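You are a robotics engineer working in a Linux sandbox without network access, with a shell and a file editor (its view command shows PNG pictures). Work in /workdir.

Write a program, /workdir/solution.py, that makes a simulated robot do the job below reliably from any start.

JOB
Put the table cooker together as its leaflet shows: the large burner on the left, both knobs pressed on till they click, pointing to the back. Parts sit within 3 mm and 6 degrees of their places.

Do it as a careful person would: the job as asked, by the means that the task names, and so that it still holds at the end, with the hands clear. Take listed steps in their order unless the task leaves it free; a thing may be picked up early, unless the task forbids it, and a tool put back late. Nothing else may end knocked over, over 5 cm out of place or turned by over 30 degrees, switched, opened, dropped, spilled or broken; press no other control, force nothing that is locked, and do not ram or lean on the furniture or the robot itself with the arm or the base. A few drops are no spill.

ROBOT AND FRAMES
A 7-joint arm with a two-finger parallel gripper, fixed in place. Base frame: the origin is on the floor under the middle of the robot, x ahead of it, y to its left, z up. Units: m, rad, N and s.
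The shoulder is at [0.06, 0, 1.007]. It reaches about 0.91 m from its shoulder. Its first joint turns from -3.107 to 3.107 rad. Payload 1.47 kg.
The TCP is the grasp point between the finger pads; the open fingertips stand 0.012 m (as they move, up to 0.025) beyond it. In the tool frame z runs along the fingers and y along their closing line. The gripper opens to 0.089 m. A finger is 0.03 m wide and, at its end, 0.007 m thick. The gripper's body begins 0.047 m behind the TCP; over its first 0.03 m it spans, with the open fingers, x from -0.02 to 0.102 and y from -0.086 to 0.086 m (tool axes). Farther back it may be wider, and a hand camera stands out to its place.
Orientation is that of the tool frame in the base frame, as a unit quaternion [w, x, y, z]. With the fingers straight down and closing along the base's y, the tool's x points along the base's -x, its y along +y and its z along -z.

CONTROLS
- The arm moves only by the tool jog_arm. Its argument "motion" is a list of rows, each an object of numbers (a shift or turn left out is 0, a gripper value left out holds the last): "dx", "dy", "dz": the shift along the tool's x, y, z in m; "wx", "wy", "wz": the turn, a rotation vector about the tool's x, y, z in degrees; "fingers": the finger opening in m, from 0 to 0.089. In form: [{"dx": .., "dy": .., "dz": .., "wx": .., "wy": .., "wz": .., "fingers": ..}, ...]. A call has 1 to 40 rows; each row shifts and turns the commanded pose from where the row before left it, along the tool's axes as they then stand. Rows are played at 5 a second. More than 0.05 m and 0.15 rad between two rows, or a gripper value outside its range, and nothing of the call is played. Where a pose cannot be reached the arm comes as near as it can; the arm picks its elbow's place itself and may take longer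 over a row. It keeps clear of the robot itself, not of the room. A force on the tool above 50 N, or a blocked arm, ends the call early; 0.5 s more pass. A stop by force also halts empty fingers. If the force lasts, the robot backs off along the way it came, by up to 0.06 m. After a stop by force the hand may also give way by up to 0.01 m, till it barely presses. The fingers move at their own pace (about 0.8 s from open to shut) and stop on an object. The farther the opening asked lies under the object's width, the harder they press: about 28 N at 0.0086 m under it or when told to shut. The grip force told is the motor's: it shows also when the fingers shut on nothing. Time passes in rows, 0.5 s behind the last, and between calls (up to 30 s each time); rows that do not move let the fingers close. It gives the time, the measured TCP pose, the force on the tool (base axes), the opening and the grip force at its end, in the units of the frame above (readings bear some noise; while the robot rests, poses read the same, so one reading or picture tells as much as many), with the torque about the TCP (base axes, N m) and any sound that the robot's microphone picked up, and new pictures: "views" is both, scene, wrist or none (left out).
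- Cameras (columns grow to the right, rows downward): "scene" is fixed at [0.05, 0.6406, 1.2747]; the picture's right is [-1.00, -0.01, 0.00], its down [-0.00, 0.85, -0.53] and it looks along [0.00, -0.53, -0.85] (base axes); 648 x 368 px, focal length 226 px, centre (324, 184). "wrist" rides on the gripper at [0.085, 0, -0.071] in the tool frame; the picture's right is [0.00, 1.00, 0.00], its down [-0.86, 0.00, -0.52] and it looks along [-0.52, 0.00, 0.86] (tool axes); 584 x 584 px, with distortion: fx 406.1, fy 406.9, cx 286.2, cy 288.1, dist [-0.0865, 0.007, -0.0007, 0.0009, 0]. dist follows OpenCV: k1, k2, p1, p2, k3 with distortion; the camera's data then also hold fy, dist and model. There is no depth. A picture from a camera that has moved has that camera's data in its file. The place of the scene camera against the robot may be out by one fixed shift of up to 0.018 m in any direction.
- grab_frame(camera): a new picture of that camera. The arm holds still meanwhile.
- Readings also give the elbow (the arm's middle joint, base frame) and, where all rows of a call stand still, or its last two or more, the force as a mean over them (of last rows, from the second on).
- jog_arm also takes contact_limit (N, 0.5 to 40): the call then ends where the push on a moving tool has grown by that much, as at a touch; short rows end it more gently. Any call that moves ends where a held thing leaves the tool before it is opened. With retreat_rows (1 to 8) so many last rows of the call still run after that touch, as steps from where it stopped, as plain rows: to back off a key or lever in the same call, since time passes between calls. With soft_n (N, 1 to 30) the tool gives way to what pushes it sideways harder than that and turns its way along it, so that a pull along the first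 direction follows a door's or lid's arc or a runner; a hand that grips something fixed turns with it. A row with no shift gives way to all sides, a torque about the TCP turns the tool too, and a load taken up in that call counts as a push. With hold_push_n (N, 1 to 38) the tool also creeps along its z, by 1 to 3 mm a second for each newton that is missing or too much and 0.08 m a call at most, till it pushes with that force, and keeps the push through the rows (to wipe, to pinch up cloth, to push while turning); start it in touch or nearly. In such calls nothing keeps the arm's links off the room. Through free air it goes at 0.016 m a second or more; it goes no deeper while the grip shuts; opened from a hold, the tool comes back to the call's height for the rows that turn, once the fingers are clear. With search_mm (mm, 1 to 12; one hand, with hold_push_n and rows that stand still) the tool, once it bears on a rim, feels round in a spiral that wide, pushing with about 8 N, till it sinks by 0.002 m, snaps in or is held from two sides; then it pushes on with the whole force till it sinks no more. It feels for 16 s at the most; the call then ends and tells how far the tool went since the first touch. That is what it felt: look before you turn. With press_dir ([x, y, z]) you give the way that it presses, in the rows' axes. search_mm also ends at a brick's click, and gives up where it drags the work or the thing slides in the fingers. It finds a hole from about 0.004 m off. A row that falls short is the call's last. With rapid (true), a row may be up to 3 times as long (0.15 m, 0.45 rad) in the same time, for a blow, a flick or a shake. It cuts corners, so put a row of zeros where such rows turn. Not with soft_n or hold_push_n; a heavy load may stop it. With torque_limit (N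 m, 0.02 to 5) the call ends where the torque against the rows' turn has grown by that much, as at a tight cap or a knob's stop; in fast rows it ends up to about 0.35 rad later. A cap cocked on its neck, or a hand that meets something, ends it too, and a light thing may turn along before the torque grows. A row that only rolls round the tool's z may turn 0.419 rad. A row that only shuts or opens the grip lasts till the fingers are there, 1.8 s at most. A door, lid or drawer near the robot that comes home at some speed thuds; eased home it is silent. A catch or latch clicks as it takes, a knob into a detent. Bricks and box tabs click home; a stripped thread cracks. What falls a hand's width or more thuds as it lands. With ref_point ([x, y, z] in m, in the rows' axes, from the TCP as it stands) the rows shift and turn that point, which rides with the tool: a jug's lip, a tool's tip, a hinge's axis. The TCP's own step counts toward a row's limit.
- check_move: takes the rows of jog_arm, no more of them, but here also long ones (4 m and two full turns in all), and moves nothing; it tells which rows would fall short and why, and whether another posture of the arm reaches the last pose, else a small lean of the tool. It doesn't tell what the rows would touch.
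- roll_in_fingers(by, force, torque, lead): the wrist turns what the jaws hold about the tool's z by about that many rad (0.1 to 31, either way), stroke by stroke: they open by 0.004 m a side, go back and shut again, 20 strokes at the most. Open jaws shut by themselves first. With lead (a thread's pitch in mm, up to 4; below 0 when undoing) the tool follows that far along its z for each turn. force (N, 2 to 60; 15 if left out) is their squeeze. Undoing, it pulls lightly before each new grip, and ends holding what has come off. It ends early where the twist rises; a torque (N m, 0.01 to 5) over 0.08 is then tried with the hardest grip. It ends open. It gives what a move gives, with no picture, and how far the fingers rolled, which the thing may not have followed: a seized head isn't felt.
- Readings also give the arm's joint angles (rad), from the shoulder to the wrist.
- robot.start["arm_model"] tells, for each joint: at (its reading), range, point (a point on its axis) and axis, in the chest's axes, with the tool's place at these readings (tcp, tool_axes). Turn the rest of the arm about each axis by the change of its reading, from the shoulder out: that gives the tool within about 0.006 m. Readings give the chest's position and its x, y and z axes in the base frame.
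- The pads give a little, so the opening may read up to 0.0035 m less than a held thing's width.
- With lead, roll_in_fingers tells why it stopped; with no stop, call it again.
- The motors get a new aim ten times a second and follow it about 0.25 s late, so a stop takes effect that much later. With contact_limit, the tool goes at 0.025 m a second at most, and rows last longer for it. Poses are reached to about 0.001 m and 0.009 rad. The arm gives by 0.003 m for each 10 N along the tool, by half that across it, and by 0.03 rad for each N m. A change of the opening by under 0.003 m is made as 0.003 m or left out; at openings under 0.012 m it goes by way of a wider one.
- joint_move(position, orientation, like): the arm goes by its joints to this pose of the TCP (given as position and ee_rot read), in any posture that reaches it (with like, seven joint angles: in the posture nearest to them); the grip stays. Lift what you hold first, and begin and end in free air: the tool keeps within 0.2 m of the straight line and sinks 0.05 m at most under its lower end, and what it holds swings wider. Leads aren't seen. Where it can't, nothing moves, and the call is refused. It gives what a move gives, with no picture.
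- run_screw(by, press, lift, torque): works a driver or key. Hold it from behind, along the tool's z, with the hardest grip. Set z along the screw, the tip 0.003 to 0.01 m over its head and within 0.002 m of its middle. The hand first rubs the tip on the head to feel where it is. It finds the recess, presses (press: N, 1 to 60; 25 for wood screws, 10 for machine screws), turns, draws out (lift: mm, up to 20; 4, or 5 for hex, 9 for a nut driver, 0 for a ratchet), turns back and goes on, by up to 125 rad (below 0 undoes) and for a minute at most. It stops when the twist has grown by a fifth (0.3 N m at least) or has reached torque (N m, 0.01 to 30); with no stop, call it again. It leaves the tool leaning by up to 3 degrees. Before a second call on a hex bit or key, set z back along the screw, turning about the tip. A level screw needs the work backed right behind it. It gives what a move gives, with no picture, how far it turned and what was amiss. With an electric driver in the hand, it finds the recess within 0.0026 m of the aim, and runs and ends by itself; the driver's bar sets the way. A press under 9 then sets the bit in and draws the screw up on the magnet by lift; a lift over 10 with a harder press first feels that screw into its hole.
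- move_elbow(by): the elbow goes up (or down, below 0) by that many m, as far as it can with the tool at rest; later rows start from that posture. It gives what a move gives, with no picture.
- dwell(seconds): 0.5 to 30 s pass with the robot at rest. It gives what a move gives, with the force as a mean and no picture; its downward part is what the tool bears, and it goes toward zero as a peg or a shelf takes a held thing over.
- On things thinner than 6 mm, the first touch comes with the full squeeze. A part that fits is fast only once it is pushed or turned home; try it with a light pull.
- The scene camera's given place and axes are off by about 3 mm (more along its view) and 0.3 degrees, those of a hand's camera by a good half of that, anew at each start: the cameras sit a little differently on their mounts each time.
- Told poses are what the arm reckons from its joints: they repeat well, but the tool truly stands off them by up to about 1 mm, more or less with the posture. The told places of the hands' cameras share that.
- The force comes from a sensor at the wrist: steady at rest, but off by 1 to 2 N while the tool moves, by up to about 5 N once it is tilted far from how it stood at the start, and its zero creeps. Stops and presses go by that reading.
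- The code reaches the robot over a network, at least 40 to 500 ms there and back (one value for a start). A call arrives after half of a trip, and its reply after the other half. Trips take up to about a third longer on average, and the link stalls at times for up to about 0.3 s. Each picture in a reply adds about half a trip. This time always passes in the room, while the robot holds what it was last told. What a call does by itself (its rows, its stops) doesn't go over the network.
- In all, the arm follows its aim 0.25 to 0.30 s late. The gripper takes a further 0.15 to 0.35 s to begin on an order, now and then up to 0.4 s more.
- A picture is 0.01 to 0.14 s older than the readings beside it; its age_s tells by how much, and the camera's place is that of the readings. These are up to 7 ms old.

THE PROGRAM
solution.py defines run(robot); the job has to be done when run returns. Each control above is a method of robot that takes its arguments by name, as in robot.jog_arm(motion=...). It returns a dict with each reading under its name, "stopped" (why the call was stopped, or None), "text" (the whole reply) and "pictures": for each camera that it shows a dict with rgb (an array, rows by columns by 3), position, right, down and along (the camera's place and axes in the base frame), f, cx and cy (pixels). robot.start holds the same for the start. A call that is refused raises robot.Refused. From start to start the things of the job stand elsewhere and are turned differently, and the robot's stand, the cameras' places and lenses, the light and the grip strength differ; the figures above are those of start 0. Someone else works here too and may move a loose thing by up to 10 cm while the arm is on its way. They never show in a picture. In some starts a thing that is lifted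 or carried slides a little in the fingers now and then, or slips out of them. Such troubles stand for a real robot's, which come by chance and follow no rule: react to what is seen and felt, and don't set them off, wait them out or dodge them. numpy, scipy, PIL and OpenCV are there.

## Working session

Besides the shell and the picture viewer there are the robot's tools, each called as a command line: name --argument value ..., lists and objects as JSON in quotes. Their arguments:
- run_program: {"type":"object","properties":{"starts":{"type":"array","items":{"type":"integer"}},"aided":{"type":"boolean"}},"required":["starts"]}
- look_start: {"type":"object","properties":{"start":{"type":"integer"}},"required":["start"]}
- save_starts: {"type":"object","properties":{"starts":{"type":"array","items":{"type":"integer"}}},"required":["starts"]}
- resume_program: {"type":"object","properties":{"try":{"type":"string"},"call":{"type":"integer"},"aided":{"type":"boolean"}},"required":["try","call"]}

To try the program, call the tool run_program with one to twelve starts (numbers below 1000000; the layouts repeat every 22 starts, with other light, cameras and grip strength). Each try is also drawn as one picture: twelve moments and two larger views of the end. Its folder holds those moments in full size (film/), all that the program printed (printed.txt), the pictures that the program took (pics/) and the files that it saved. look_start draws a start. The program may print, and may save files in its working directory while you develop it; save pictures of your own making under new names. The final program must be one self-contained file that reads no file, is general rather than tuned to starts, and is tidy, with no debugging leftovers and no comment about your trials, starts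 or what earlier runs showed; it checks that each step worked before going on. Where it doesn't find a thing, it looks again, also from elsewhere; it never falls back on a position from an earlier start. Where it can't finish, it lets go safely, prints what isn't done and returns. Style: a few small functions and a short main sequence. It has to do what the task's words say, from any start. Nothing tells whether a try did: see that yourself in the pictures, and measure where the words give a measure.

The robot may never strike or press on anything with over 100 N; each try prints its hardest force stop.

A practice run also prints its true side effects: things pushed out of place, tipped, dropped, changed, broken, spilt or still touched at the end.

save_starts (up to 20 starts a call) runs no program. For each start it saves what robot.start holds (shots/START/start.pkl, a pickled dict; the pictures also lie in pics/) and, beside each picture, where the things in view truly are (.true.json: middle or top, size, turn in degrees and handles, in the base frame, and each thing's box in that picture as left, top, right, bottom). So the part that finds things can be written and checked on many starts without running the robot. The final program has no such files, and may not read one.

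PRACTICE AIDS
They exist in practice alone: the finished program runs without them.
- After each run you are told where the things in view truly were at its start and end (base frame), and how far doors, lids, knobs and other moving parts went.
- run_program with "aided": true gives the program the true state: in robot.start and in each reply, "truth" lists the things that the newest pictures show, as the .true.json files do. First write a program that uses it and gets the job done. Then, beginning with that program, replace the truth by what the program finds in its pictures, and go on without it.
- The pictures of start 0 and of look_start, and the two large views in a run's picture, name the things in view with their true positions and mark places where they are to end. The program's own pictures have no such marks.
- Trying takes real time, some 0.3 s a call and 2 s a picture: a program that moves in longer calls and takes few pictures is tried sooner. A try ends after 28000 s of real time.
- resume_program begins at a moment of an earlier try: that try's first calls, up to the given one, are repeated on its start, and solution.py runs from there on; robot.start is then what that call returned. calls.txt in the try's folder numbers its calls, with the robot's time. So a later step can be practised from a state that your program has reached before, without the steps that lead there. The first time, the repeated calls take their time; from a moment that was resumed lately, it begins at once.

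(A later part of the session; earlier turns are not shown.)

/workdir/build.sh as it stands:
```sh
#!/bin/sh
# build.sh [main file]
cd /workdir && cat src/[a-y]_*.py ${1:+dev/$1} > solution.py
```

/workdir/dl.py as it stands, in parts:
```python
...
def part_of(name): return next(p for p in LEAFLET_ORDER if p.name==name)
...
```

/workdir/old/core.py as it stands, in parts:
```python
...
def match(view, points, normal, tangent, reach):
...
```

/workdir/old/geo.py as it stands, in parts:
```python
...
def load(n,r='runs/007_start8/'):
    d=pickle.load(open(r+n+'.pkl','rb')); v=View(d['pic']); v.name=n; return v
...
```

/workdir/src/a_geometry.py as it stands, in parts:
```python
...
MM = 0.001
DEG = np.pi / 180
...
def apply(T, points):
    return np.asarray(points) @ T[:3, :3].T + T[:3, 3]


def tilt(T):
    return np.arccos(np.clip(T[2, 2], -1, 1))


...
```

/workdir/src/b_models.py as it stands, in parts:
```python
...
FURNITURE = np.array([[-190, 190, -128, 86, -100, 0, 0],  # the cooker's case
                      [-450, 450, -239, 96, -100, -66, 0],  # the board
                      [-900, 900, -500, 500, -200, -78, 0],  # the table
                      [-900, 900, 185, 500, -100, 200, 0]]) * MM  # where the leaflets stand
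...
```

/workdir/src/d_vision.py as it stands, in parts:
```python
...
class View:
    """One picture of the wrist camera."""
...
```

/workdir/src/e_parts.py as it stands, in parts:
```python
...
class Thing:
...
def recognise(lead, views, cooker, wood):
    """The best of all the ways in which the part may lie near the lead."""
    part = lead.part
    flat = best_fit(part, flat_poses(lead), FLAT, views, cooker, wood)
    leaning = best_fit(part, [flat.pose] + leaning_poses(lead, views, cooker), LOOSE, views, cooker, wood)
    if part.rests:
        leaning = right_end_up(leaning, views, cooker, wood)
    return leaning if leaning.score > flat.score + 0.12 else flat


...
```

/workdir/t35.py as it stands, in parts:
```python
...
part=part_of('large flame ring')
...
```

```bash
cd /workdir && sed -n 830,1231p solution.py; cat t36.py; ls runs
```

```text
    _, _, _, *swing, roll = posture(tool)
    if least < 0.008 or most > 0.45 or abs(roll) > 150 * DEG or norm(swing) > 70 * DEG:
        return np.inf
    return (max(0.0, 0.045 - least, most - 0.38) / 0.03) ** 2 + (roll / 1.9) ** 2 + (norm(swing) / 0.8) ** 2


def crowding(tool, width, scene):
    """How near the gripper comes to the clutter; infinite if it would touch what is known to be there."""
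    boxes = np.vstack([gripper_boxes(width)[:2], gripper_boxes(width + PLAY)])
    points = np.vstack([apply(inv(scene.cooker) @ at, corners(boxes)) for at in (tool, tool @ BACK_OFF)])
    if (box_distance(FURNITURE, points).min() < 0.9 * MM
            or box_distance(boxes, apply(inv(tool), scene.known)).min(initial=1) < 0.9 * MM):
        return np.inf
    return 0.05 * np.clip(1 - box_distance(boxes, apply(inv(tool), scene.clutter)) / (5 * MM), 0, 1).sum()


def easiest(part, poses, hold, width, scene):
    """Of the part's poses at one place, each with a cost, the one that suits this hold best: (cost, pose)."""
    points = apply(poses[0][1], part.solid.skin)
    scene = replace(scene, known=scene.known[norm(scene.known - points.mean(0), axis=1) < 0.22])
    lift = max(scene.free_height - points[:, 2].min(), 0)
    best = np.inf, None
    for cost, pose in sorted(((cost + strain(pose @ hold, lift), pose) for cost, pose in poses), key=lambda o: o[0]):
        if cost >= best[0]:
            break
        cost += crowding(pose @ hold, width, scene)
        if cost < best[0]:
            best = cost, pose
    return best


def plan(thing, goals, scene, luck):
    """The easiest move of a thing to one of the goals, or None; luck varies the choice after a failure."""
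    part = thing.part
    starts = [(luck(), pose) for pose in spun(thing.pose, part)]
    best, least = None, np.inf
    for hold, width, cost in sorted(part.holds, key=lambda entry: entry[2]):
        if cost >= least:
            break
        taking, start = easiest(part, starts, hold, width, scene)
        if cost + taking < least:
            leaving, goal = easiest(part, goals, hold, width, scene)
            total = cost + taking + leaving + luck()
            if total < least:
                best, least = Move(part, start, goal, hold, width), total
    return best


def resting_poses(part, spot):
    """The ways to set a part down at a spot, each with a cost: best upright, else leaning toward the robot."""
    poses = []
    for rank, lean in enumerate(sorted({0.0, part.righting, *part.rests})):
        for way in np.arange(-180, 180, 15) * DEG:
            for spin in np.arange(0, 360, 90 if lean else 360) * DEG:
                pose = turn(Z * (azimuth(spot) - np.pi / 2 + way)) @ turn(X * lean) @ turn(Z * spin)
                points = apply(pose, part.solid.skin)
                pose = shift(spot - np.r_[points[:, :2].mean(0), points[:, 2].min()]) @ pose
                awkward = abs(way) if lean or part.symmetry == 1 else 0.0
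                poses.append((10 * rank + 2 * awkward, pose))
    return poses


def plan_drag(thing, scene):
    """A tool pose with the shut fingers on the thing's top, and the way to a roomier place beside it; or None."""
    top = np.r_[thing.centre[:2], thing.points[:, 2].max() + 5 * MM]
    tools = [shift(top) @ tool_axes(top, lean * DEG) @ turn(X * cant * DEG) @ turn(Z * roll * DEG)
             @ shift(-fingertip(0) * Z)
             for lean in range(0, 41, 8) for cant in (-16, 0, 16) for roll in range(-140, 141, 10)]
    costs = [strain(tool, 0.08) + crowding(tool, 0, scene) for tool in tools]
    around = np.vstack([scene.known, scene.clutter])

    def room(way):
        x, y, _ = apply(inv(scene.cooker), top + way)
        return norm((around - top - way)[:, :2], axis=1).min() + (ground(x, y) == FURNITURE[1, 5])

    ways = [apply(turn(Z * angle * DEG), 0.035 * X) for angle in range(0, 360, 15)]
    return (tools[np.argmin(costs)], max(ways, key=room)) if min(costs) < np.inf else None


# ---------------------------------------------------------------- the job

HOVER = 0.012
# The rounds of a search: the score that is enough, the wrist's rolls for close looks, the next survey's offset.
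SEARCHES = [(0.48, (-35, 35), (0.0, 0.07)), (0.45, (0, 70), (0.08, -0.04)), (0.42, (-70, 0), (-0.08, 0.12)),
            (0.39, (-55, 55), None)]


class GiveUp(Exception):
    pass


class Job:
    """The arm and what is known about the work place."""

    def __init__(self, robot):
        self.arm = Arm(robot)
        self.cooker = self.wood = None
        self.leads, self.seated = [], []
        self.random = np.random.default_rng(0)

    @property
    def known(self):
        """Points on the edges of everything whose place is known."""
        return np.vstack([apply(self.cooker, EDGES), apply(self.cooker, FITTINGS.skin)]
                         + [thing.points for thing in self.seated])

    @property
    def missing(self):
        """The parts that are still to be fitted, once for each empty seat."""
        return [part for part in LEAFLET_ORDER for _ in part.seats[sum(thing.part is part for thing in self.seated):]]

    @property
    def free_height(self):
        return self.known[:, 2].max() + 0.014

    def route(self, goal, load=np.zeros((0, 3))):
        """Up, across above everything, and down to the goal."""
        points = np.vstack([corners(gripper_boxes(self.arm.opening)), load])
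        return [raised(self.arm.pose, points, self.free_height), raised(goal, points, self.free_height), goal]

    def picture(self):
        view = self.arm.picture()
        view.screens.append((self.cooker, FURNITURE[:1]))
        return view

    def look(self, point, distance, roll=0.0, lean=22 * DEG, angle=22 * DEG):
        goal = viewpoint(point, distance, roll, lean, angle)
        goal = raised(goal, corners(gripper_boxes(0.03)), self.free_height + 0.01)
        if abs(self.arm.reading["joint angles"][2]) > 0.8:
            high = raised(goal, np.zeros((1, 3)), self.free_height + 0.09)
            self.arm.sweep(self.route(high))
            self.arm.unfold(high)
        self.arm.sweep(self.route(goal))
        if self.arm.opening < 0.08:
            self.arm.grip(FULL_OPENING)
        return self.picture()

    def find_cooker(self):
        """Look round for the cooker, feel its height, and measure it and the camera's mount from several sides."""
        places = [(radius, angle * DEG) for radius in (0.62, 0.48) for angle in (25, 0, 50, -25, 75, -50, -75)]
        for k, (radius, angle) in enumerate(places):
            target = np.array([SHOULDER[0] + radius * np.cos(angle), radius * np.sin(angle), USUAL_TOP_HEIGHT])
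            self.arm.sweep([viewpoint(target, 0.42)]) if k else self.arm.unfold(viewpoint(target, 0.42))
            cooker = spot_cooker(self.arm.picture())
            if cooker is None:
                continue
            views = []
            for point, distance, roll in ((0 * X, 0.28, 100), (0 * X, 0.30, 0), (0 * X, 0.28, -100),
                                          (BURNERS[0], 0.19, 0), (BURNERS[1], 0.19, 0)):
                self.arm.sweep([viewpoint(apply(cooker, point), distance, roll * DEG, 10 * DEG, 28 * DEG)])
                views.append(self.arm.picture())
            self.cooker, self.arm.mount, share = calibrate(cooker, views, 20)
            if share > 0.5:
                self.cooker[2, 3] = self.feel_top()
                self.cooker, self.arm.mount, _ = calibrate(self.cooker, views, 0.01)
                return
        raise GiveUp("the cooker was not found")

    def feel_top(self):
        point = apply(self.cooker, [0, -0.03, 0])
        tool = shift(point) @ tool_axes(point, 8 * DEG) @ shift(-fingertip(0.02) * Z)
        self.arm.sweep(self.route(shift(0.012 * Z) @ tool), fingers=0.02)
        if self.arm.line(shift(-0.006 * Z) @ tool, step=MM, contact_limit=3):
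            raise GiveUp("the cooker's top is not where it was seen")
        return apply(self.arm.pose, corners(gripper_boxes(self.arm.opening)[:2]))[:, 2].min()

    def survey(self, offset=(0.0, 0.0)):
        """Look along the board and note where the loose parts seem to be."""
        views = []
        for x in (0.40, 0.14, -0.14, -0.40):
            point = apply(self.cooker, [x + offset[0], offset[1] - 0.11, FURNITURE[1, 5]])
            facing = azimuth(point) - untwist(self.cooker)[5] - np.pi / 2
            views.append(self.look(point, 0.43, facing, 22 * DEG, 20 * DEG))
        if self.wood is None:
            self.wood = wood_colour(views, self.cooker)
        self.leads = leads_in(views, list(dict.fromkeys(self.missing)), self.cooker, self.wood)

    def is_loose(self, thing):
        return all(norm(thing.centre - other.centre) > 0.02 for other in self.seated if other.part is thing.part)

    def examine(self, lead, enough, rolls):
        """Look closely from two sides: the thing at or near the lead and the clutter round it, or None."""
        for _ in range(3):
            distance = 0.20 + lead.part.face[1] * MM
            views = [self.look(lead.centre, distance, roll * DEG, 20 * DEG, 28 * DEG) for roll in rolls]
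            places = [lead, *distinct(likely_places(views[0], [lead.part], self.cooker, self.wood))[:3],
                      likely_outline(lead, views, self.cooker)]
            things = (recognise(place, views, self.cooker, self.wood) for place in places)
            thing = next((thing for thing in things if thing.score > enough and self.is_loose(thing)), None)
            if thing is None:
                return None
            if norm(thing.centre - lead.centre) < (0.03 if thing.score > 0.62 else 0.005):
                break
            lead = thing
        return thing, clutter_in(views, thing.centre, self.cooker, self.wood, but=thing)

    def locate(self, part, seat):
        """Follow the leads; when they run out, look over the board again from elsewhere and be less choosy."""
        suspects = [lead for lead in self.leads if lead.part is part and lead.score == 1]
        for enough, rolls, offset in SEARCHES:
            leads = [lead for lead in self.leads if lead.part is part and self.is_loose(lead)][:6]
            count = self.missing.count(part)
            leads[:count] = sorted(leads[:count], key=lambda lead: (lead.score < 1) * norm(lead.centre - seat[:3, 3]))
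            for lead in leads:
                self.leads.remove(lead)
                found = self.examine(lead, enough, rolls)
                if found:
                    self.leads = [lead for lead in self.leads if norm(lead.centre - found[0].centre) > 0.025]
                    return found
            if offset:
                self.survey(offset)
                self.leads = suspects + self.leads
        raise GiveUp(f"no loose {part.name} was found")

    def free_spot(self, thing):
        """A bare place on the board beside the cooker, and the clutter round it."""
        side = np.sign(apply(inv(self.cooker), thing.centre)[0])
        x, y = np.meshgrid(side * np.arange(0.28, 0.40, 0.01), np.arange(-0.18, -0.03, 0.01))
        spots = apply(self.cooker, np.dstack([x, y, ground(x, y)]).reshape(-1, 3))
        view = self.look(spots.mean(0), 0.33)
        clutter = clutter_in([view], spots.mean(0), self.cooker, self.wood, but=thing)
        room = np.array([norm((clutter - spot)[:, :2], axis=1).min(initial=0.08) for spot in spots])
        return spots[np.argmax(room - 0.1 * norm(spots - SHOULDER, axis=1))], clutter

    def suspect(self, part, pose):
        """Note that the part may lie under this pose."""
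        x, y, _ = apply(inv(self.cooker) @ pose, part.solid.centre)
        self.leads.insert(0, Thing(part, self.cooker @ shift([x, y, ground(x, y)])))

    def holds(self, move):
        return max(1.2 * MM, move.width - 6 * MM) < self.arm.opening < move.width + 4 * MM

    def let_go(self, move):
        self.arm.grip(move.width + PLAY)
        self.arm.line(self.arm.pose @ BACK_OFF)

    def pick(self, move):
        """Take the part; False if it is no longer there or the fingers didn't get it."""
        arm = self.arm
        arm.sweep(self.route(move.start @ move.hold @ BACK_OFF), fingers=min(move.width + PLAY, FULL_OPENING))
        pose, share = fit(move.part.solid, move.start, [self.picture()], (1, 1, 0.1, 0.2, 0.2, 1), NARROW)
        if share < 0.25 or norm(pose[:3, 3] - move.start[:3, 3]) > 3 * MM:
            return False
        grasp = pose @ move.hold
        arm.approach(grasp, -grasp[:3, 2], (16, 7, 0))
        miss = apply(inv(grasp), arm.pose[:3, 3])
        if norm(miss) < 2.5 * MM:
            arm.grip(0)
            if self.holds(move):
                move.hold = move.hold @ shift(miss * [1, 0, 1])
                return True
        self.let_go(move)
        return False

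    def carry(self, move, goal):
        """Take the held part to a pose; False if it slipped out or the arm fell short."""
        for stop in self.route(goal @ move.hold, apply(inv(move.hold), move.part.solid.skin)):
            self.arm.sweep([stop])
            if not (self.holds(move) and near(self.arm.pose, stop, 10 * MM, 5 * DEG)):
                return False
        return True

    def line_up(self, move, goal, above):
        """Hover over the goal and see how the part sits in the fingers; the tool's pose at the goal, or None."""
        for _ in range(4):
            self.arm.line(shift(Z * above) @ goal @ move.hold)
            view = self.picture()
            if not self.holds(move):
                return None
            expected = view.tool @ inv(move.hold)
            pose, share = in_hand(move, view)
            if share < 0.18:
                return None
            move.hold = inv(pose) @ view.tool
            if near(pose, expected, 1.5 * MM, 3 * DEG):
                break
        cooker, _ = fit(SOCKET_SHAPES, self.cooker, [view], (0.3, 0.3, 0.05, 0.01, 0.01, 0.05), (3, 2, 2))
        return cooker @ inv(self.cooker) @ goal @ move.hold

    def click_on(self):
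        """Press ever harder until the knob clicks."""
        arm = self.arm
        for force in (10, 17, 24, 31, 38):
            if not arm.clicked:
                arm.press(force)
                arm.give_way()
        if not arm.clicked:
            arm.line(shift(-2 * MM * Z) @ arm.pose)
        arm.press(2)
        arm.give_way()
        return arm.clicked

    def insert(self, move):
        """Lower the held part into its seat, feeling for it where it meets a rim; False if it won't go home."""
        arm, entry = self.arm, move.part.entry
        for _ in range(3):
            home = self.line_up(move, move.goal, entry + HOVER)
            if home is None:
                return False
            arm.clicked = False
            arm.approach(home, Z, (entry / MM + 6, entry / MM + 2, -2))
            if arm.pose[2, 3] > home[2, 3] + 3.5 * MM and self.holds(move):
                arm.press(8, search_mm=4)
            if arm.pose[2, 3] < home[2, 3] + 3.5 * MM and (move.part is not KNOB or self.click_on()):
                return True
        return False

    def set_down(self, move, goal):
        """Put the held part down at a pose on the board or, if the arm can't get there, where it is."""
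        if self.carry(move, shift(Z * HOVER) @ goal):
            self.line_up(move, goal, HOVER)
        self.suspect(move.part, self.arm.pose @ inv(move.hold))
        if self.holds(move):
            self.arm.approach(self.arm.pose, Z, (-200,))
            self.let_go(move)

    def sits(self, part, seat):
        """Whether a picture, from here or else from farther off, shows the part in its seat."""
        for picture in self.picture, lambda: self.look(seat[:3, 3], 0.22, 30 * DEG):
            pose, share = fit(part.solid, seat, [picture()], (2, 2, 0.5, 3, 3, 5), (5, 3, 2, 2))
            if share > 0.35 and near(pose, seat, 2.5 * MM, 5 * DEG):
                return True
        return False

    def drag(self, thing, scene):
        """Slide a thing that the fingers can't get round to a roomier place."""
        arm, found = self.arm, plan_drag(thing, scene)
        if found is None:
            raise GiveUp(f"the {thing.part.name} lies where it can't be taken")
        tool, way = found
        arm.sweep(self.route(shift(HOVER * Z) @ tool), fingers=0)
        arm.approach(tool, Z, (-15,))
        arm.press(5, way)
        self.suspect(thing.part, shift(way) @ thing.pose)

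    def choose(self, thing, scene, seat, daring):
        """A move to the seat or, where no hold suits both places, to a better spot on the board; or None."""
        def luck():
            return self.random.uniform(0, daring)

        move = plan(thing, [(0.0, pose) for pose in spun(seat, thing.part)], scene, luck)
        if move is None:
            spot, clutter = self.free_spot(thing)
            scene = replace(scene, clutter=np.vstack([scene.clutter, clutter]))
            move = plan(thing, resting_poses(thing.part, spot), scene, luck)
        return move

    def deliver(self, move, seat):
        """Take the held part where the move leads; True if it then sits in its seat."""
        part = move.part
        if norm(move.goal[:3, 3] - seat[:3, 3]) > MM:
            self.set_down(move, move.goal)
        elif self.carry(move, shift(Z * (part.entry + HOVER)) @ move.goal) and self.insert(move):
            self.let_go(move)
            if self.sits(part, move.goal):
                return True
            self.leads.insert(0, Thing(part, move.goal))
        elif self.holds(move):
            self.set_down(move, move.start)
        else:
            print(f"The {part.name} slipped out of the fingers; looking for it.")
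            self.suspect(part, self.arm.pose @ inv(move.hold))
        return False

    def install(self, part, place):
        seat = self.cooker @ shift(place) @ turn(Z * np.pi / 4 * (part is SUPPORT))
        misses = 0
        for attempt in range(14):
            thing, clutter = self.locate(part, seat)
            scene = Scene(self.cooker, self.known, clutter, self.free_height)
            move = self.choose(thing, scene, seat, min(attempt, 3)) if misses < 3 else None
            if move is None:
                self.drag(thing, scene)
                misses = 0
            elif not self.pick(move):
                self.suspect(part, thing.pose)
                misses += 1
            elif self.deliver(move, seat):
                self.seated.append(Thing(part, move.goal))
                return
        raise GiveUp(f"the {part.name} would not go into its seat")

    def stand_clear(self):
        """Put down whatever is still held, and lift the hand away from the work."""
        arm = self.arm
        if arm.reading["gripper_force"] > 10 and arm.opening > 1.2 * MM:
            arm.approach(arm.pose, Z, (-200,))
            arm.grip(arm.opening + PLAY)
        arm.line(shift(0.1 * Z) @ arm.pose)


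def run(robot):
    job = Job(robot)
    try:
        job.find_cooker()
        job.survey()
        for part in LEAFLET_ORDER:
            for place in part.seats:
                job.install(part, place)
    except (GiveUp, robot.Refused) as reason:
        print(f"Stopped because {reason}. Not fitted: {', '.join(part.name for part in job.missing)}.")
    job.stand_clear()
# replay logged recognise calls that found nothing: do any become false positives?
from dl import *
import multiprocessing as mp
TOP={'cap': 11.5, 'ish': 13, 'ort': 58, 'zel': 8, 'nob': 26.4, 'ase': 41, 'ing': 10}
def work(run):
    L=runlog(run); out=[]
    F=[f for f in L['fits'] if f['stack']==['recognise'] and f['share']<.48 and f['name'][-3:] in ('cap','ish','zel','ing')]
    for f in F[::len(F)//30+1]:
        vs=[L['views'][n] for n in f['n']]; t=recognise(Thing(part_of(f['name']),f['guess']),vs,L['cooker'],L['wood'])
        c=apply(t.pose,[0,0,TOP[f['name'][-3:]]/2*MM]); e=min([norm(c-x['centre']) for x in vs[-1].truth or [] if x['name']==f['name']],default=1)
        out.append((round(t.score,2),round(f['share'],2),f['name'],'T%.0f'%(tilt(t.pose)/DEG),round(e/MM),run,f['n'][0]))
    return out
runs=sorted(f.split('/')[-2] for f in glob.glob('/workdir/runs/01[4-7]*/log.pkl'))
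R=sorted((o for out in mp.Pool(2).map(work,runs,1) for o in out),reverse=True)
print(len(R),'replayed; now right >.39:',sum(r[0]>.39 and r[4]<4 for r in R),' wrong >.48:',sum(r[0]>.48 and r[4]>=4 for r in R),' wrong >.39:',sum(r[0]>.39 and r[4]>=4 for r in R),'(before',sum(r[1]>.39 for r in R),')')
for r in R[:12]: print(*r)
003_start1
004_start6
005_start8
006_start8
007_start8
008_start15
008_start2
009_start0
009_start11
009_start13
009_start18
009_start20
009_start21
009_start5
009_start9
010_start9
011_start0
011_start1
011_start10
011_start11
011_start12
011_start15
011_start18
011_start2
011_start20
011_start21
011_start3
011_start4
013_start10
013_start11
013_start12
013_start13
013_start14
013_start2
013_start20
013_start5
013_start6
013_start7
013_start8
014_start222
014_start225
014_start226
014_start227
014_start228
014_start229
014_start231
014_start233
014_start234
014_start236
014_start237
014_start239
015_start242
015_start243
015_start245
015_start246
015_start248
015_start252
015_start254
015_start257
015_start260
015_start262
016_start308
016_start309
016_start310
016_start311
016_start312
016_start313
016_start314
016_start315
016_start316
016_start317
016_start318
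016_start319
017_start266
017_start272
017_start274
017_start275
017_start276
017_start284
018_start286
018_start287
018_start291
019_start320
019_start321
019_start322
019_start323
019_start324
019_start325
019_start326
019_start327
019_start328
019_start329
019_start332
019_start341
020_start352
020_start353
020_start355
020_start356
020_start357
020_start358
020_start359
020_start360
020_start361
020_start362
```

```bash
cd /workdir && export OMP_NUM_THREADS=1 OPENBLAS_NUM_THREADS=1 && nproc && cat dl.py && (pgrep -af t36 || true) && time python t36.py
```

```text
1
# dev helpers
import glob,pickle,time,cv2,numpy as np
for f in sorted(glob.glob('/workdir/src/[a-y]_*.py')): exec(compile(open(f).read(),f,'exec'),globals())
def logs():
    for f in sorted(glob.glob('/workdir/runs/00[89]_*/log.pkl')):
        L=pickle.load(open(f,'rb')); L['start']=int(f.split('start')[1].split('/')[0])
        for l in L['log']: l['view']=View(l['pic'],L['mount'],l['tool'],l['opening'])
        C=L['cooker'].copy(); C[2,3]=.818
        L['cooker'],L['mount'],L['share']=calibrate(C,[l['view'] for l in L['log'] if l['tag']=='cal'][-5:],.005)
        for l in L['log']: l['view'].pose=l['view'].told@L['mount']
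        L['survey']=[l['view'] for l in L['log'] if l['tag']=='survey']
        c=[l for l in L['log'] if isinstance(l['tag'],dict)]
        L['close']=[(a['tag'],[a['view'],b['view']]) for a,b in zip(c[::2],c[1::2])]
        yield L
def crop(view,items,size=240,span=None,label=''):
    solid,T=items[0]
    c=view.project(apply(T,solid.centre)); 
    half=span or max(1.25*np.abs(view.project(apply(T,solid.skin))-c).max(),12)
    k=size/2/half
    M=np.array([[k,0,size/2-k*c[0]],[0,k,size/2-k*c[1]]])
    im=cv2.warpAffine(view.rgb.clip(0,255).astype(np.uint8)[...,::-1].copy(),M,(size,size),flags=cv2.INTER_CUBIC)
    for solid,T in items:
        o=solid.outline(apply(inv(T),view.eye));p=o[:,:3];s=o[:,6]>.5; P=apply(T,p); ok=view.shows(P)
        for q,sil in zip(view.project(P[ok]),s[ok]):
            u=(M@[*q,1]); cv2.circle(im,(int(u[0]*8),int(u[1]*8)),7,(0,0,255) if sil else (255,200,0),-1,cv2.LINE_AA,3)
    cv2.putText(im,label,(3,13),0,.42,(0,0,0),3);cv2.putText(im,label,(3,13),0,.42,(0,255,255),1)
    return im
def sheet(ims,n,name='/workdir/v.png'):
    ims=list(ims)
    while len(ims)%n: ims.append(ims[0]*0)
    cv2.imwrite(name,np.vstack([np.hstack(ims[i:i+n]) for i in range(0,len(ims),n)]))
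def runlog(name):
    L=pickle.load(open(sorted(glob.glob(f'/workdir/runs/{name}*/log.pkl'),key=len)[0],'rb'))
    L['views']={}
    for l in L['log']:
        if l['kind']=='pic':
            if 'jpg' in l['pic']: l['pic']['rgb']=cv2.imdecode(l['pic']['jpg'],1)
            v=View(l['pic'],l['mount'],l['tool'],l['opening']); v.opening=l['opening']; v.q=l['q']; v.truth=l.get('truth')
            if L['cooker'] is not None: v.screens.append((L['cooker'],FURNITURE[:1]))
            L['views'][l['n']]=v
    L['fits']=[l for l in L['log'] if l['kind']=='fit']
    return L
def solid_of(name): return next((p.solid for p in LEAFLET_ORDER if p.name==name),SOCKET_SHAPES)
def part_of(name): return next(p for p in LEAFLET_ORDER if p.name==name)
import json
def picrun(run):
    """views from the pics folder of a plain run"""
    fs=sorted(glob.glob(f'/workdir/runs/{run}/pics/*_wrist.png'))
    M=np.eye(4); M[:3,:3]=Rotation.from_matrix(np.array([[0,1,0],[-.857,0,-.515],[-.515,0,.857]]).T).as_matrix(); M[:3,3]=CAMERA
    V={}
    for f in fs:
        p=json.load(open(f[:-3]+'json')); p['rgb']=cv2.imread(f)[...,::-1]
        v=View(p,np.eye(4),np.eye(4),FULL_OPENING); v.tool=v.told@inv(M); v.screens=[(v.tool,gripper_boxes(FULL_OPENING)[:6])]
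        V[int(f.split('/')[-1][:3])]=v
    vs=list(V.values())
    C=spot_cooker(vs[1]); C,_,_=calibrate(C,vs[2:7],20); C[2,3]=.818; C,mount,_=calibrate(C,vs[2:7],.01)
    for v in vs: v.pose=v.told@mount; v.screens.append((C,FURNITURE[:1]))
    return V,C,wood_colour(vs[7:11],C)
def aimed_at(vs):
    A=np.zeros((3,3));b=np.zeros(3)
    for v in vs:
        d=v.tool[:3,:3]@[-np.sin(28*DEG),0,np.cos(28*DEG)]; P=np.eye(3)-np.outer(d,d); A+=P; b+=P@apply(v.tool,CAMERA)
    return np.linalg.solve(A,b)
Still running in the background as job /tmp/bash_jobs.1000/d55967cd42d4 (pid 4885).
```

```bash
ps aux | grep t36 | head; free -m; cat /tmp/bash_jobs.1000/d55967cd42d4/std*
```

```text
agent     5127  3.8  0.0   3752  1168 ?        R    03:35   0:00 grep t36
               total        used        free      shared  buff/cache   available
Mem:            3984        3900          84          13          39          84
Swap:              0           0           0
1
# dev helpers
import glob,pickle,time,cv2,numpy as np
for f in sorted(glob.glob('/workdir/src/[a-y]_*.py')): exec(compile(open(f).read(),f,'exec'),globals())
def logs():
    for f in sorted(glob.glob('/workdir/runs/00[89]_*/log.pkl')):
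        L=pickle.load(open(f,'rb')); L['start']=int(f.split('start')[1].split('/')[0])
        for l in L['log']: l['view']=View(l['pic'],L['mount'],l['tool'],l['opening'])
        C=L['cooker'].copy(); C[2,3]=.818
        L['cooker'],L['mount'],L['share']=calibrate(C,[l['view'] for l in L['log'] if l['tag']=='cal'][-5:],.005)
        for l in L['log']: l['view'].pose=l['view'].told@L['mount']
        L['survey']=[l['view'] for l in L['log'] if l['tag']=='survey']
        c=[l for l in L['log'] if isinstance(l['tag'],dict)]
        L['close']=[(a['tag'],[a['view'],b['view']]) for a,b in zip(c[::2],c[1::2])]
        yield L
def crop(view,items,size=240,span=None,label=''):
    solid,T=items[0]
    c=view.project(apply(T,solid.centre)); 
    half=span or max(1.25*np.abs(view.project(apply(T,solid.skin))-c).max(),12)
    k=size/2/half
    M=np.array([[k,0,size/2-k*c[0]],[0,k,size/2-k*c[1]]])
    im=cv2.warpAffine(view.rgb.clip(0,255).astype(np.uint8)[...,::-1].copy(),M,(size,size),flags=cv2.INTER_CUBIC)
    for solid,T in items:
        o=solid.outline(apply(inv(T),view.eye));p=o[:,:3];s=o[:,6]>.5; P=apply(T,p); ok=view.shows(P)
        for q,sil in zip(view.project(P[ok]),s[ok]):
            u=(M@[*q,1]); cv2.circle(im,(int(u[0]*8),int(u[1]*8)),7,(0,0,255) if sil else (255,200,0),-1,cv2.LINE_AA,3)
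    cv2.putText(im,label,(3,13),0,.42,(0,0,0),3);cv2.putText(im,label,(3,13),0,.42,(0,255,255),1)
    return im
def sheet(ims,n,name='/workdir/v.png'):
    ims=list(ims)
    while len(ims)%n: ims.append(ims[0]*0)
    cv2.imwrite(name,np.vstack([np.hstack(ims[i:i+n]) for i in range(0,len(ims),n)]))
def runlog(name):
    L=pickle.load(open(sorted(glob.glob(f'/workdir/runs/{name}*/log.pkl'),key=len)[0],'rb'))
    L['views']={}
    for l in L['log']:
        if l['kind']=='pic':
            if 'jpg' in l['pic']: l['pic']['rgb']=cv2.imdecode(l['pic']['jpg'],1)
            v=View(l['pic'],l['mount'],l['tool'],l['opening']); v.opening=l['opening']; v.q=l['q']; v.truth=l.get('truth')
            if L['cooker'] is not None: v.screens.append((L['cooker'],FURNITURE[:1]))
            L['views'][l['n']]=v
    L['fits']=[l for l in L['log'] if l['kind']=='fit']
    return L
def solid_of(name): return next((p.solid for p in LEAFLET_ORDER if p.name==name),SOCKET_SHAPES)
def part_of(name): return next(p for p in LEAFLET_ORDER if p.name==name)
import json
def picrun(run):
    """views from the pics folder of a plain run"""
    fs=sorted(glob.glob(f'/workdir/runs/{run}/pics/*_wrist.png'))
    M=np.eye(4); M[:3,:3]=Rotation.from_matrix(np.array([[0,1,0],[-.857,0,-.515],[-.515,0,.857]]).T).as_matrix(); M[:3,3]=CAMERA
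    V={}
    for f in fs:
        p=json.load(open(f[:-3]+'json')); p['rgb']=cv2.imread(f)[...,::-1]
        v=View(p,np.eye(4),np.eye(4),FULL_OPENING); v.tool=v.told@inv(M); v.screens=[(v.tool,gripper_boxes(FULL_OPENING)[:6])]
        V[int(f.split('/')[-1][:3])]=v
    vs=list(V.values())
    C=spot_cooker(vs[1]); C,_,_=calibrate(C,vs[2:7],20); C[2,3]=.818; C,mount,_=calibrate(C,vs[2:7],.01)
    for v in vs: v.pose=v.told@mount; v.screens.append((C,FURNITURE[:1]))
    return V,C,wood_colour(vs[7:11],C)
def aimed_at(vs):
    A=np.zeros((3,3));b=np.zeros(3)
    for v in vs:
        d=v.tool[:3,:3]@[-np.sin(28*DEG),0,np.cos(28*DEG)]; P=np.eye(3)-np.outer(d,d); A+=P; b+=P@apply(v.tool,CAMERA)
    return np.linalg.solve(A,b)
```

```bash
kill -- -$(cat /tmp/bash_jobs.1000/d55967cd42d4/pid); sleep 3; cd /workdir && cat > t37.py <<'EOF'
# replay logged recognise calls that found nothing: do any become false positives?
from dl import *
import gc
TOP={'cap': 11.5, 'ish': 13, 'ort': 58, 'zel': 8, 'nob': 26.4, 'ase': 41, 'ing': 10}
def work(run):
    L=pickle.load(open(f'/workdir/runs/{run}/log.pkl','rb')); out=[]
    pics={l['n']:l for l in L['log'] if l['kind']=='pic'}
    def view(n):
        l=pics[n]; p=dict(l['pic'])
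        if 'jpg' in p: p['rgb']=cv2.imdecode(p['jpg'],1)
        v=View(p,l['mount'],l['tool'],l['opening']); v.truth=l.get('truth'); v.screens.append((L['cooker'],FURNITURE[:1])); return v
    F=[f for f in L['log'] if f['kind']=='fit' and f['stack']==['recognise'] and f['share']<.48 and f['name'][-3:] in ('cap','ish','zel','ing')]
    for f in F[::len(F)//30+1]:
        vs=[view(n) for n in f['n']]; t=recognise(Thing(part_of(f['name']),f['guess']),vs,L['cooker'],L['wood'])
        c=apply(t.pose,[0,0,TOP[f['name'][-3:]]/2*MM]); e=min([norm(c-x['centre']) for x in vs[-1].truth or [] if x['name']==f['name']],default=1)
        out.append((round(t.score,2),round(f['share'],2),f['name'],'T%.0f'%(tilt(t.pose)/DEG),round(e/MM),run,f['n'][0]))
    gc.collect()
    return out
runs=sorted(f.split('/')[-2] for f in glob.glob('/workdir/runs/01[4-7]*/log.pkl'))
R=sorted((o for run in runs for o in work(run)),reverse=True)
print(len(R),'replayed; now right >.39:',sum(r[0]>.39 and r[4]<4 for r in R),' wrong >.48:',sum(r[0]>.48 and r[4]>=4 for r in R),' wrong >.39:',sum(r[0]>.39 and r[4]>=4 for r in R),'(before',sum(r[1]>.39 for r in R),')')
for r in R[:16]: print(*r)
EOF
export OMP_NUM_THREADS=1 OPENBLAS_NUM_THREADS=1; time python t37.py
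```

```text
216 replayed; now right >.39: 8  wrong >.48: 1  wrong >.39: 12 (before 3 )
0.71 0.46 drip dish T1 2 015_start257 149
0.7 0.32 drip dish T1 1 015_start257 105
0.69 0.17 drip dish T1 1 015_start257 157
0.66 0.38 drip dish T0 1 015_start252 133
0.58 0.42 small burner cap T14 755 015_start243 606
0.57 0.33 knob bezel T4 2 015_start252 663
0.55 0.43 knob bezel T4 2 015_start252 651
0.46 0.22 knob bezel T85 106 015_start246 473
0.46 0.15 knob bezel T65 197 015_start252 643
0.44 0.25 knob bezel T81 1000 015_start260 561
0.44 0.21 knob bezel T80 166 015_start254 540
0.43 0.11 knob bezel T75 491 015_start246 507
0.43 0.04 knob bezel T76 500 015_start260 585
0.42 0.22 knob bezel T61 194 015_start254 552
0.42 0.17 drip dish T56 2 015_start260 99
0.42 0.16 small burner cap T9 925 015_start243 630
real	3m59.080s
user	3m56.988s
sys	0m1.272s
```

```bash
cd /workdir && cat > t38.py <<'EOF'
from dl import *
import gc, importlib.util, sys
spec=importlib.util.spec_from_file_location('old19','/workdir/old/final_019.py'); old=importlib.util.module_from_spec(spec); sys.modules['old19']=old; spec.loader.exec_module(old)
TOP={'cap': 11.5, 'ish': 13, 'ort': 58, 'zel': 8, 'nob': 26.4, 'ase': 41, 'ing': 10}
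def work(run):
    L=pickle.load(open(f'/workdir/runs/{run}/log.pkl','rb')); out=[]
    pics={l['n']:l for l in L['log'] if l['kind']=='pic'}
    def view(n):
        l=pics[n]; p=dict(l['pic'])
        if 'jpg' in p: p['rgb']=cv2.imdecode(p['jpg'],1)
        v=View(p,l['mount'],l['tool'],l['opening']); v.truth=l.get('truth'); v.screens.append((L['cooker'],FURNITURE[:1])); return v
    F=[f for f in L['log'] if f['kind']=='fit' and f['stack']==['recognise'] and f['share']<.48 and f['name'][-3:] in ('cap','ish','zel','ing')]
    for f in F[::len(F)//30+1]:
        vs=[view(n) for n in f['n']]
        ts=[recognise(Thing(part_of(f['name']),f['guess']),vs,L['cooker'],L['wood']),
            old.recognise(old.Thing(next(p for p in old.LEAFLET_ORDER if p.name==f['name']),f['guess']),vs,L['cooker'],L['wood'])]
        row=[f['name'],run,f['n']]
        for t in ts:
            c=apply(t.pose,[0,0,TOP[f['name'][-3:]]/2*MM]); e=min([norm(c-x['centre']) for x in vs[-1].truth or [] if x['name']==f['name']],default=1)
            row+=[round(t.score,2),round(tilt(t.pose)/DEG),round(e/MM)]
        out.append(row)
    gc.collect()
    return out
runs=sorted(f.split('/')[-2] for f in glob.glob('/workdir/runs/01[4-7]*/log.pkl'))
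R=[o for run in runs for o in work(run)]
pickle.dump(R,open('t38.pkl','wb'))
for k in ('cap','ish','zel','ing'):
    S=[r for r in R if r[0].endswith(k)]
    print(k,len(S),'new wrong/right',sum(r[3]>.39 and r[5]>=4 for r in S),sum(r[3]>.39 and r[5]<4 for r in S),'old wrong/right',sum(r[6]>.39 and r[8]>=4 for r in S),sum(r[6]>.39 and r[8]<4 for r in S))
for r in sorted(R,key=lambda r:-r[3])[:26]: print(*r)
EOF
export OMP_NUM_THREADS=1 OPENBLAS_NUM_THREADS=1; time python t38.py
```

```text
cap 48 new wrong/right 3 0 old wrong/right 2 0
ish 90 new wrong/right 0 6 old wrong/right 0 4
zel 71 new wrong/right 9 2 old wrong/right 0 2
ing 7 new wrong/right 0 0 old wrong/right 0 0
drip dish 015_start257 [149, 151] 0.71 1 2 0.71 1 2
drip dish 015_start257 [105, 107] 0.7 1 1 0.7 1 1
drip dish 015_start257 [157, 159] 0.69 1 1 0.69 1 1
drip dish 015_start252 [133, 135] 0.66 0 1 0.66 0 1
small burner cap 015_start243 [606, 608] 0.58 14 755 0.58 14 755
knob bezel 015_start252 [663, 665] 0.57 4 2 0.57 4 2
knob bezel 015_start252 [651, 653] 0.55 4 2 0.55 4 2
knob bezel 015_start246 [473, 475] 0.46 85 106 0.28 32 65
knob bezel 015_start252 [643, 645] 0.46 65 197 0.16 0 222
knob bezel 015_start254 [540, 542] 0.44 80 166 0.23 0 152
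knob bezel 015_start260 [561, 563] 0.44 81 1000 0.25 0 1000
knob bezel 015_start246 [507, 509] 0.43 75 491 0.11 0 514
knob bezel 015_start260 [585, 587] 0.43 76 500 0.04 0 531
small burner cap 015_start243 [630, 632] 0.42 9 925 0.42 9 925
knob bezel 015_start254 [552, 554] 0.42 61 194 0.24 0 180
drip dish 015_start260 [99, 101] 0.42 56 2 0.18 25 19
drip dish 015_start248 [121, 123] 0.41 60 2 0.21 32 19
small burner cap 015_start245 [520, 522] 0.4 71 1383 0.12 0 1398
knob bezel 015_start252 [699, 701] 0.4 77 157 0.23 0 163
knob bezel 015_start260 [609, 611] 0.4 77 1000 0.19 0 1000
small burner cap 015_start243 [614, 616] 0.39 20 907 0.38 20 904
knob bezel 015_start252 [691, 693] 0.39 78 113 0.19 0 91
small burner cap 015_start243 [618, 620] 0.38 86 1074 0.15 0 1039
knob bezel 015_start252 [675, 677] 0.38 83 227 0.13 0 209
knob bezel 015_start252 [687, 689] 0.38 57 255 0.34 34 255
knob bezel 015_start254 [552, 554] 0.38 75 102 0.17 0 99
real	6m21.757s
user	6m16.902s
sys	0m2.976s
```

```bash
cd /workdir && python - <<'EOF'
p='src/e_parts.py'; s=open(p).read()
a='''    """The best of all the ways in which the part may lie near the lead."""'''
b='''    """The best of all the ways in which the part may lie near the lead; unlikely ways need a clearer match."""'''
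assert a in s; s=s.replace(a,b)
a='''    return leaning if leaning.score > flat.score + 0.12 else flat
'''
b='''    propped = tilt(leaning.pose) > 40 * DEG and not part.rests
    return leaning if leaning.score > max(flat.score + 0.12, 0.52 * propped) else flat
'''
assert a in s; s=s.replace(a,b)
open(p,'w').write(s)
EOF
export OMP_NUM_THREADS=1 OPENBLAS_NUM_THREADS=1; time python t37.py; cat t35.py; cat t31.py
```

```text
216 replayed; now right >.39: 6  wrong >.48: 1  wrong >.39: 2 (before 3 )
0.71 0.46 drip dish T1 2 015_start257 149
0.7 0.32 drip dish T1 1 015_start257 105
0.69 0.17 drip dish T1 1 015_start257 157
0.66 0.38 drip dish T0 1 015_start252 133
0.58 0.42 small burner cap T14 755 015_start243 606
0.57 0.33 knob bezel T4 2 015_start252 663
0.55 0.43 knob bezel T4 2 015_start252 651
0.42 0.16 small burner cap T9 925 015_start243 630
0.39 0.36 small burner cap T20 907 015_start243 614
0.34 0.34 knob bezel T0 1 015_start246 515
0.34 0.31 knob bezel T11 153 015_start254 576
0.33 0.34 drip dish T14 9 015_start242 86
0.33 0.15 small burner cap T33 760 015_start243 646
0.32 0.33 knob bezel T0 1 015_start246 501
0.32 0.3 knob bezel T35 393 015_start254 588
0.32 0.14 drip dish T16 11 015_start257 137
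from dl import *
import multiprocessing as mp
part=part_of('large flame ring')
V,C,wood=picrun('020_start360')
def work(p):
    a,b=p
    vs=[V[a],V[b]]; x,y,_=apply(inv(C),aimed_at(vs)); lead=Thing(part,C@shift([x,y,ground(x,y)]))
    places=[lead,*distinct(likely_places(vs[0],[part],C,wood))[:3],likely_outline(lead,vs,C)]
    ths=[recognise(p,vs,C,wood) for p in places]; t=max(ths,key=lambda t:t.score)
    print(a,' '.join('%.2f/T%.0f'%(t.score,tilt(t.pose)/DEG) for t in ths),(apply(inv(C),t.centre)/MM).round(),flush=True)
    return [crop(v,[(part.solid,t.pose)],220,label=f'{a} {t.score:.2f} T{tilt(t.pose)/DEG:.0f}') for v in vs]
r=mp.Pool(2).map(work,[(158,160),(172,174),(176,178),(195,197),(199,201),(213,215),(229,232),(234,238)])
sheet(sum(r[:4],[]),8)
# t31.py variant filter : recognise benchmark
import dl,sys,multiprocessing as mp
from dl import *
TOP={'cap': 11.5, 'ish': 13, 'ort': 58, 'zel': 8, 'nob': 26.4, 'ase': 41, 'ing': 10}
if sys.argv[1]!='-': exec(open(sys.argv[1]).read(),dl.__dict__)
cases=[c for c in pickle.load(open('/tmp/cases.pkl','rb')) if eval(sys.argv[2])]
def work(c):
    vs=[]
    for d in c['views']:
        v=View.__new__(View); v.__dict__.update(d); v.rgb=v.rgb.astype(np.float32); vs.append(v)
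    rng=np.random.default_rng(c['n']); part=part_of(c['name']); C=c['C']; r=[]
    for k in range(int(sys.argv[3])):
        x,y,_=apply(inv(C),c['centre'])+rng.uniform(-.01,.01,3); t0=time.process_time()
        th=dl.recognise(Thing(part,C@shift([x,y,ground(x,y)])),vs,C,c['wood'])
        err=norm(apply(th.pose,[0,0,TOP[c['name'][-3:]]/2*MM])-c['centre'])/MM
        r.append((err<3 and abs(tilt(th.pose)/DEG-c['tilt'])<6,th.score,tilt(th.pose)/DEG,err,time.process_time()-t0))
    return r
R=mp.Pool(2).map(work,cases,1)
for c,r in zip(cases,R):
    if not all(x[0] and x[1]>.48 for x in r): print(c['run'],c['n'],c['name'],c['tilt'],' '.join('%s%.2f/T%.0f/e%.0f'%('' if x[0] else '!',*x[1:4]) for x in r))
A=np.array([x for r in R for x in r]); print(sys.argv[1],'n',len(A),'right %.3f'%A[:,0].mean(),'right&>.48 %.3f'%(A[:,0]*(A[:,1]>.48)).mean(),'wrong&>.48 %.3f'%((1-A[:,0])*(A[:,1]>.48)).mean(),'mean score %.3f'%A[:,1].mean(),'time %.2f'%A[:,4].mean())
real	4m12.873s
user	4m7.317s
sys	0m3.230s
```

```bash
cd /workdir && export OMP_NUM_THREADS=1 OPENBLAS_NUM_THREADS=1; sed -i 's/mp.Pool(2).map(work,\(\[(158.*\])\)/list(map(work,\1)/' t35.py && timeout 500 python t35.py; ./build.sh; diff solution.py old/final_019.py; python -c "import solution"; awk 'length>120' solution.py | wc -l
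```

```text
158 0.22/T0 0.67/T55 0.19/T0 [-125.   -7.   26.]
172 0.36/T19 0.76/T55 0.77/T55 [-126.   -6.   26.]
176 0.63/T56 0.64/T56 0.49/T25 0.09/T0 0.62/T56 [-125.   -6.   26.]
195 0.26/T0 0.62/T56 0.62/T56 [-124.   -6.   26.]
199 0.64/T56 0.64/T56 0.64/T56 [-124.   -6.   26.]
213 0.34/T4 0.70/T57 0.55/T60 [-125.   -6.   27.]
229 0.67/T56 0.66/T56 0.67/T56 [-124.   -6.   26.]
234 0.65/T56 0.65/T56 0.64/T56 [-124.   -6.   27.]
692,694c692,693
<     if part is not SUPPORT:
<         steep = np.linspace(*(part.rests or (42 * DEG, 76 * DEG)), 3)
<         leans += [(lean, way) for lean in steep for way in range(0, 360, 24)]
---
>     if part.rests:
>         leans += [(lean, way) for lean in np.linspace(*part.rests, 3) for way in range(0, 360, 24)]
734c733
<     """The best of all the ways in which the part may lie near the lead; unlikely ways need a clearer match."""
---
>     """The best of all the ways in which the part may lie near the lead."""
740,741c739
<     propped = tilt(leaning.pose) > 40 * DEG and not part.rests
<     return leaning if leaning.score > max(flat.score + 0.12, 0.52 * propped) else flat
---
>     return leaning if leaning.score > flat.score + 0.12 else flat
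0
```

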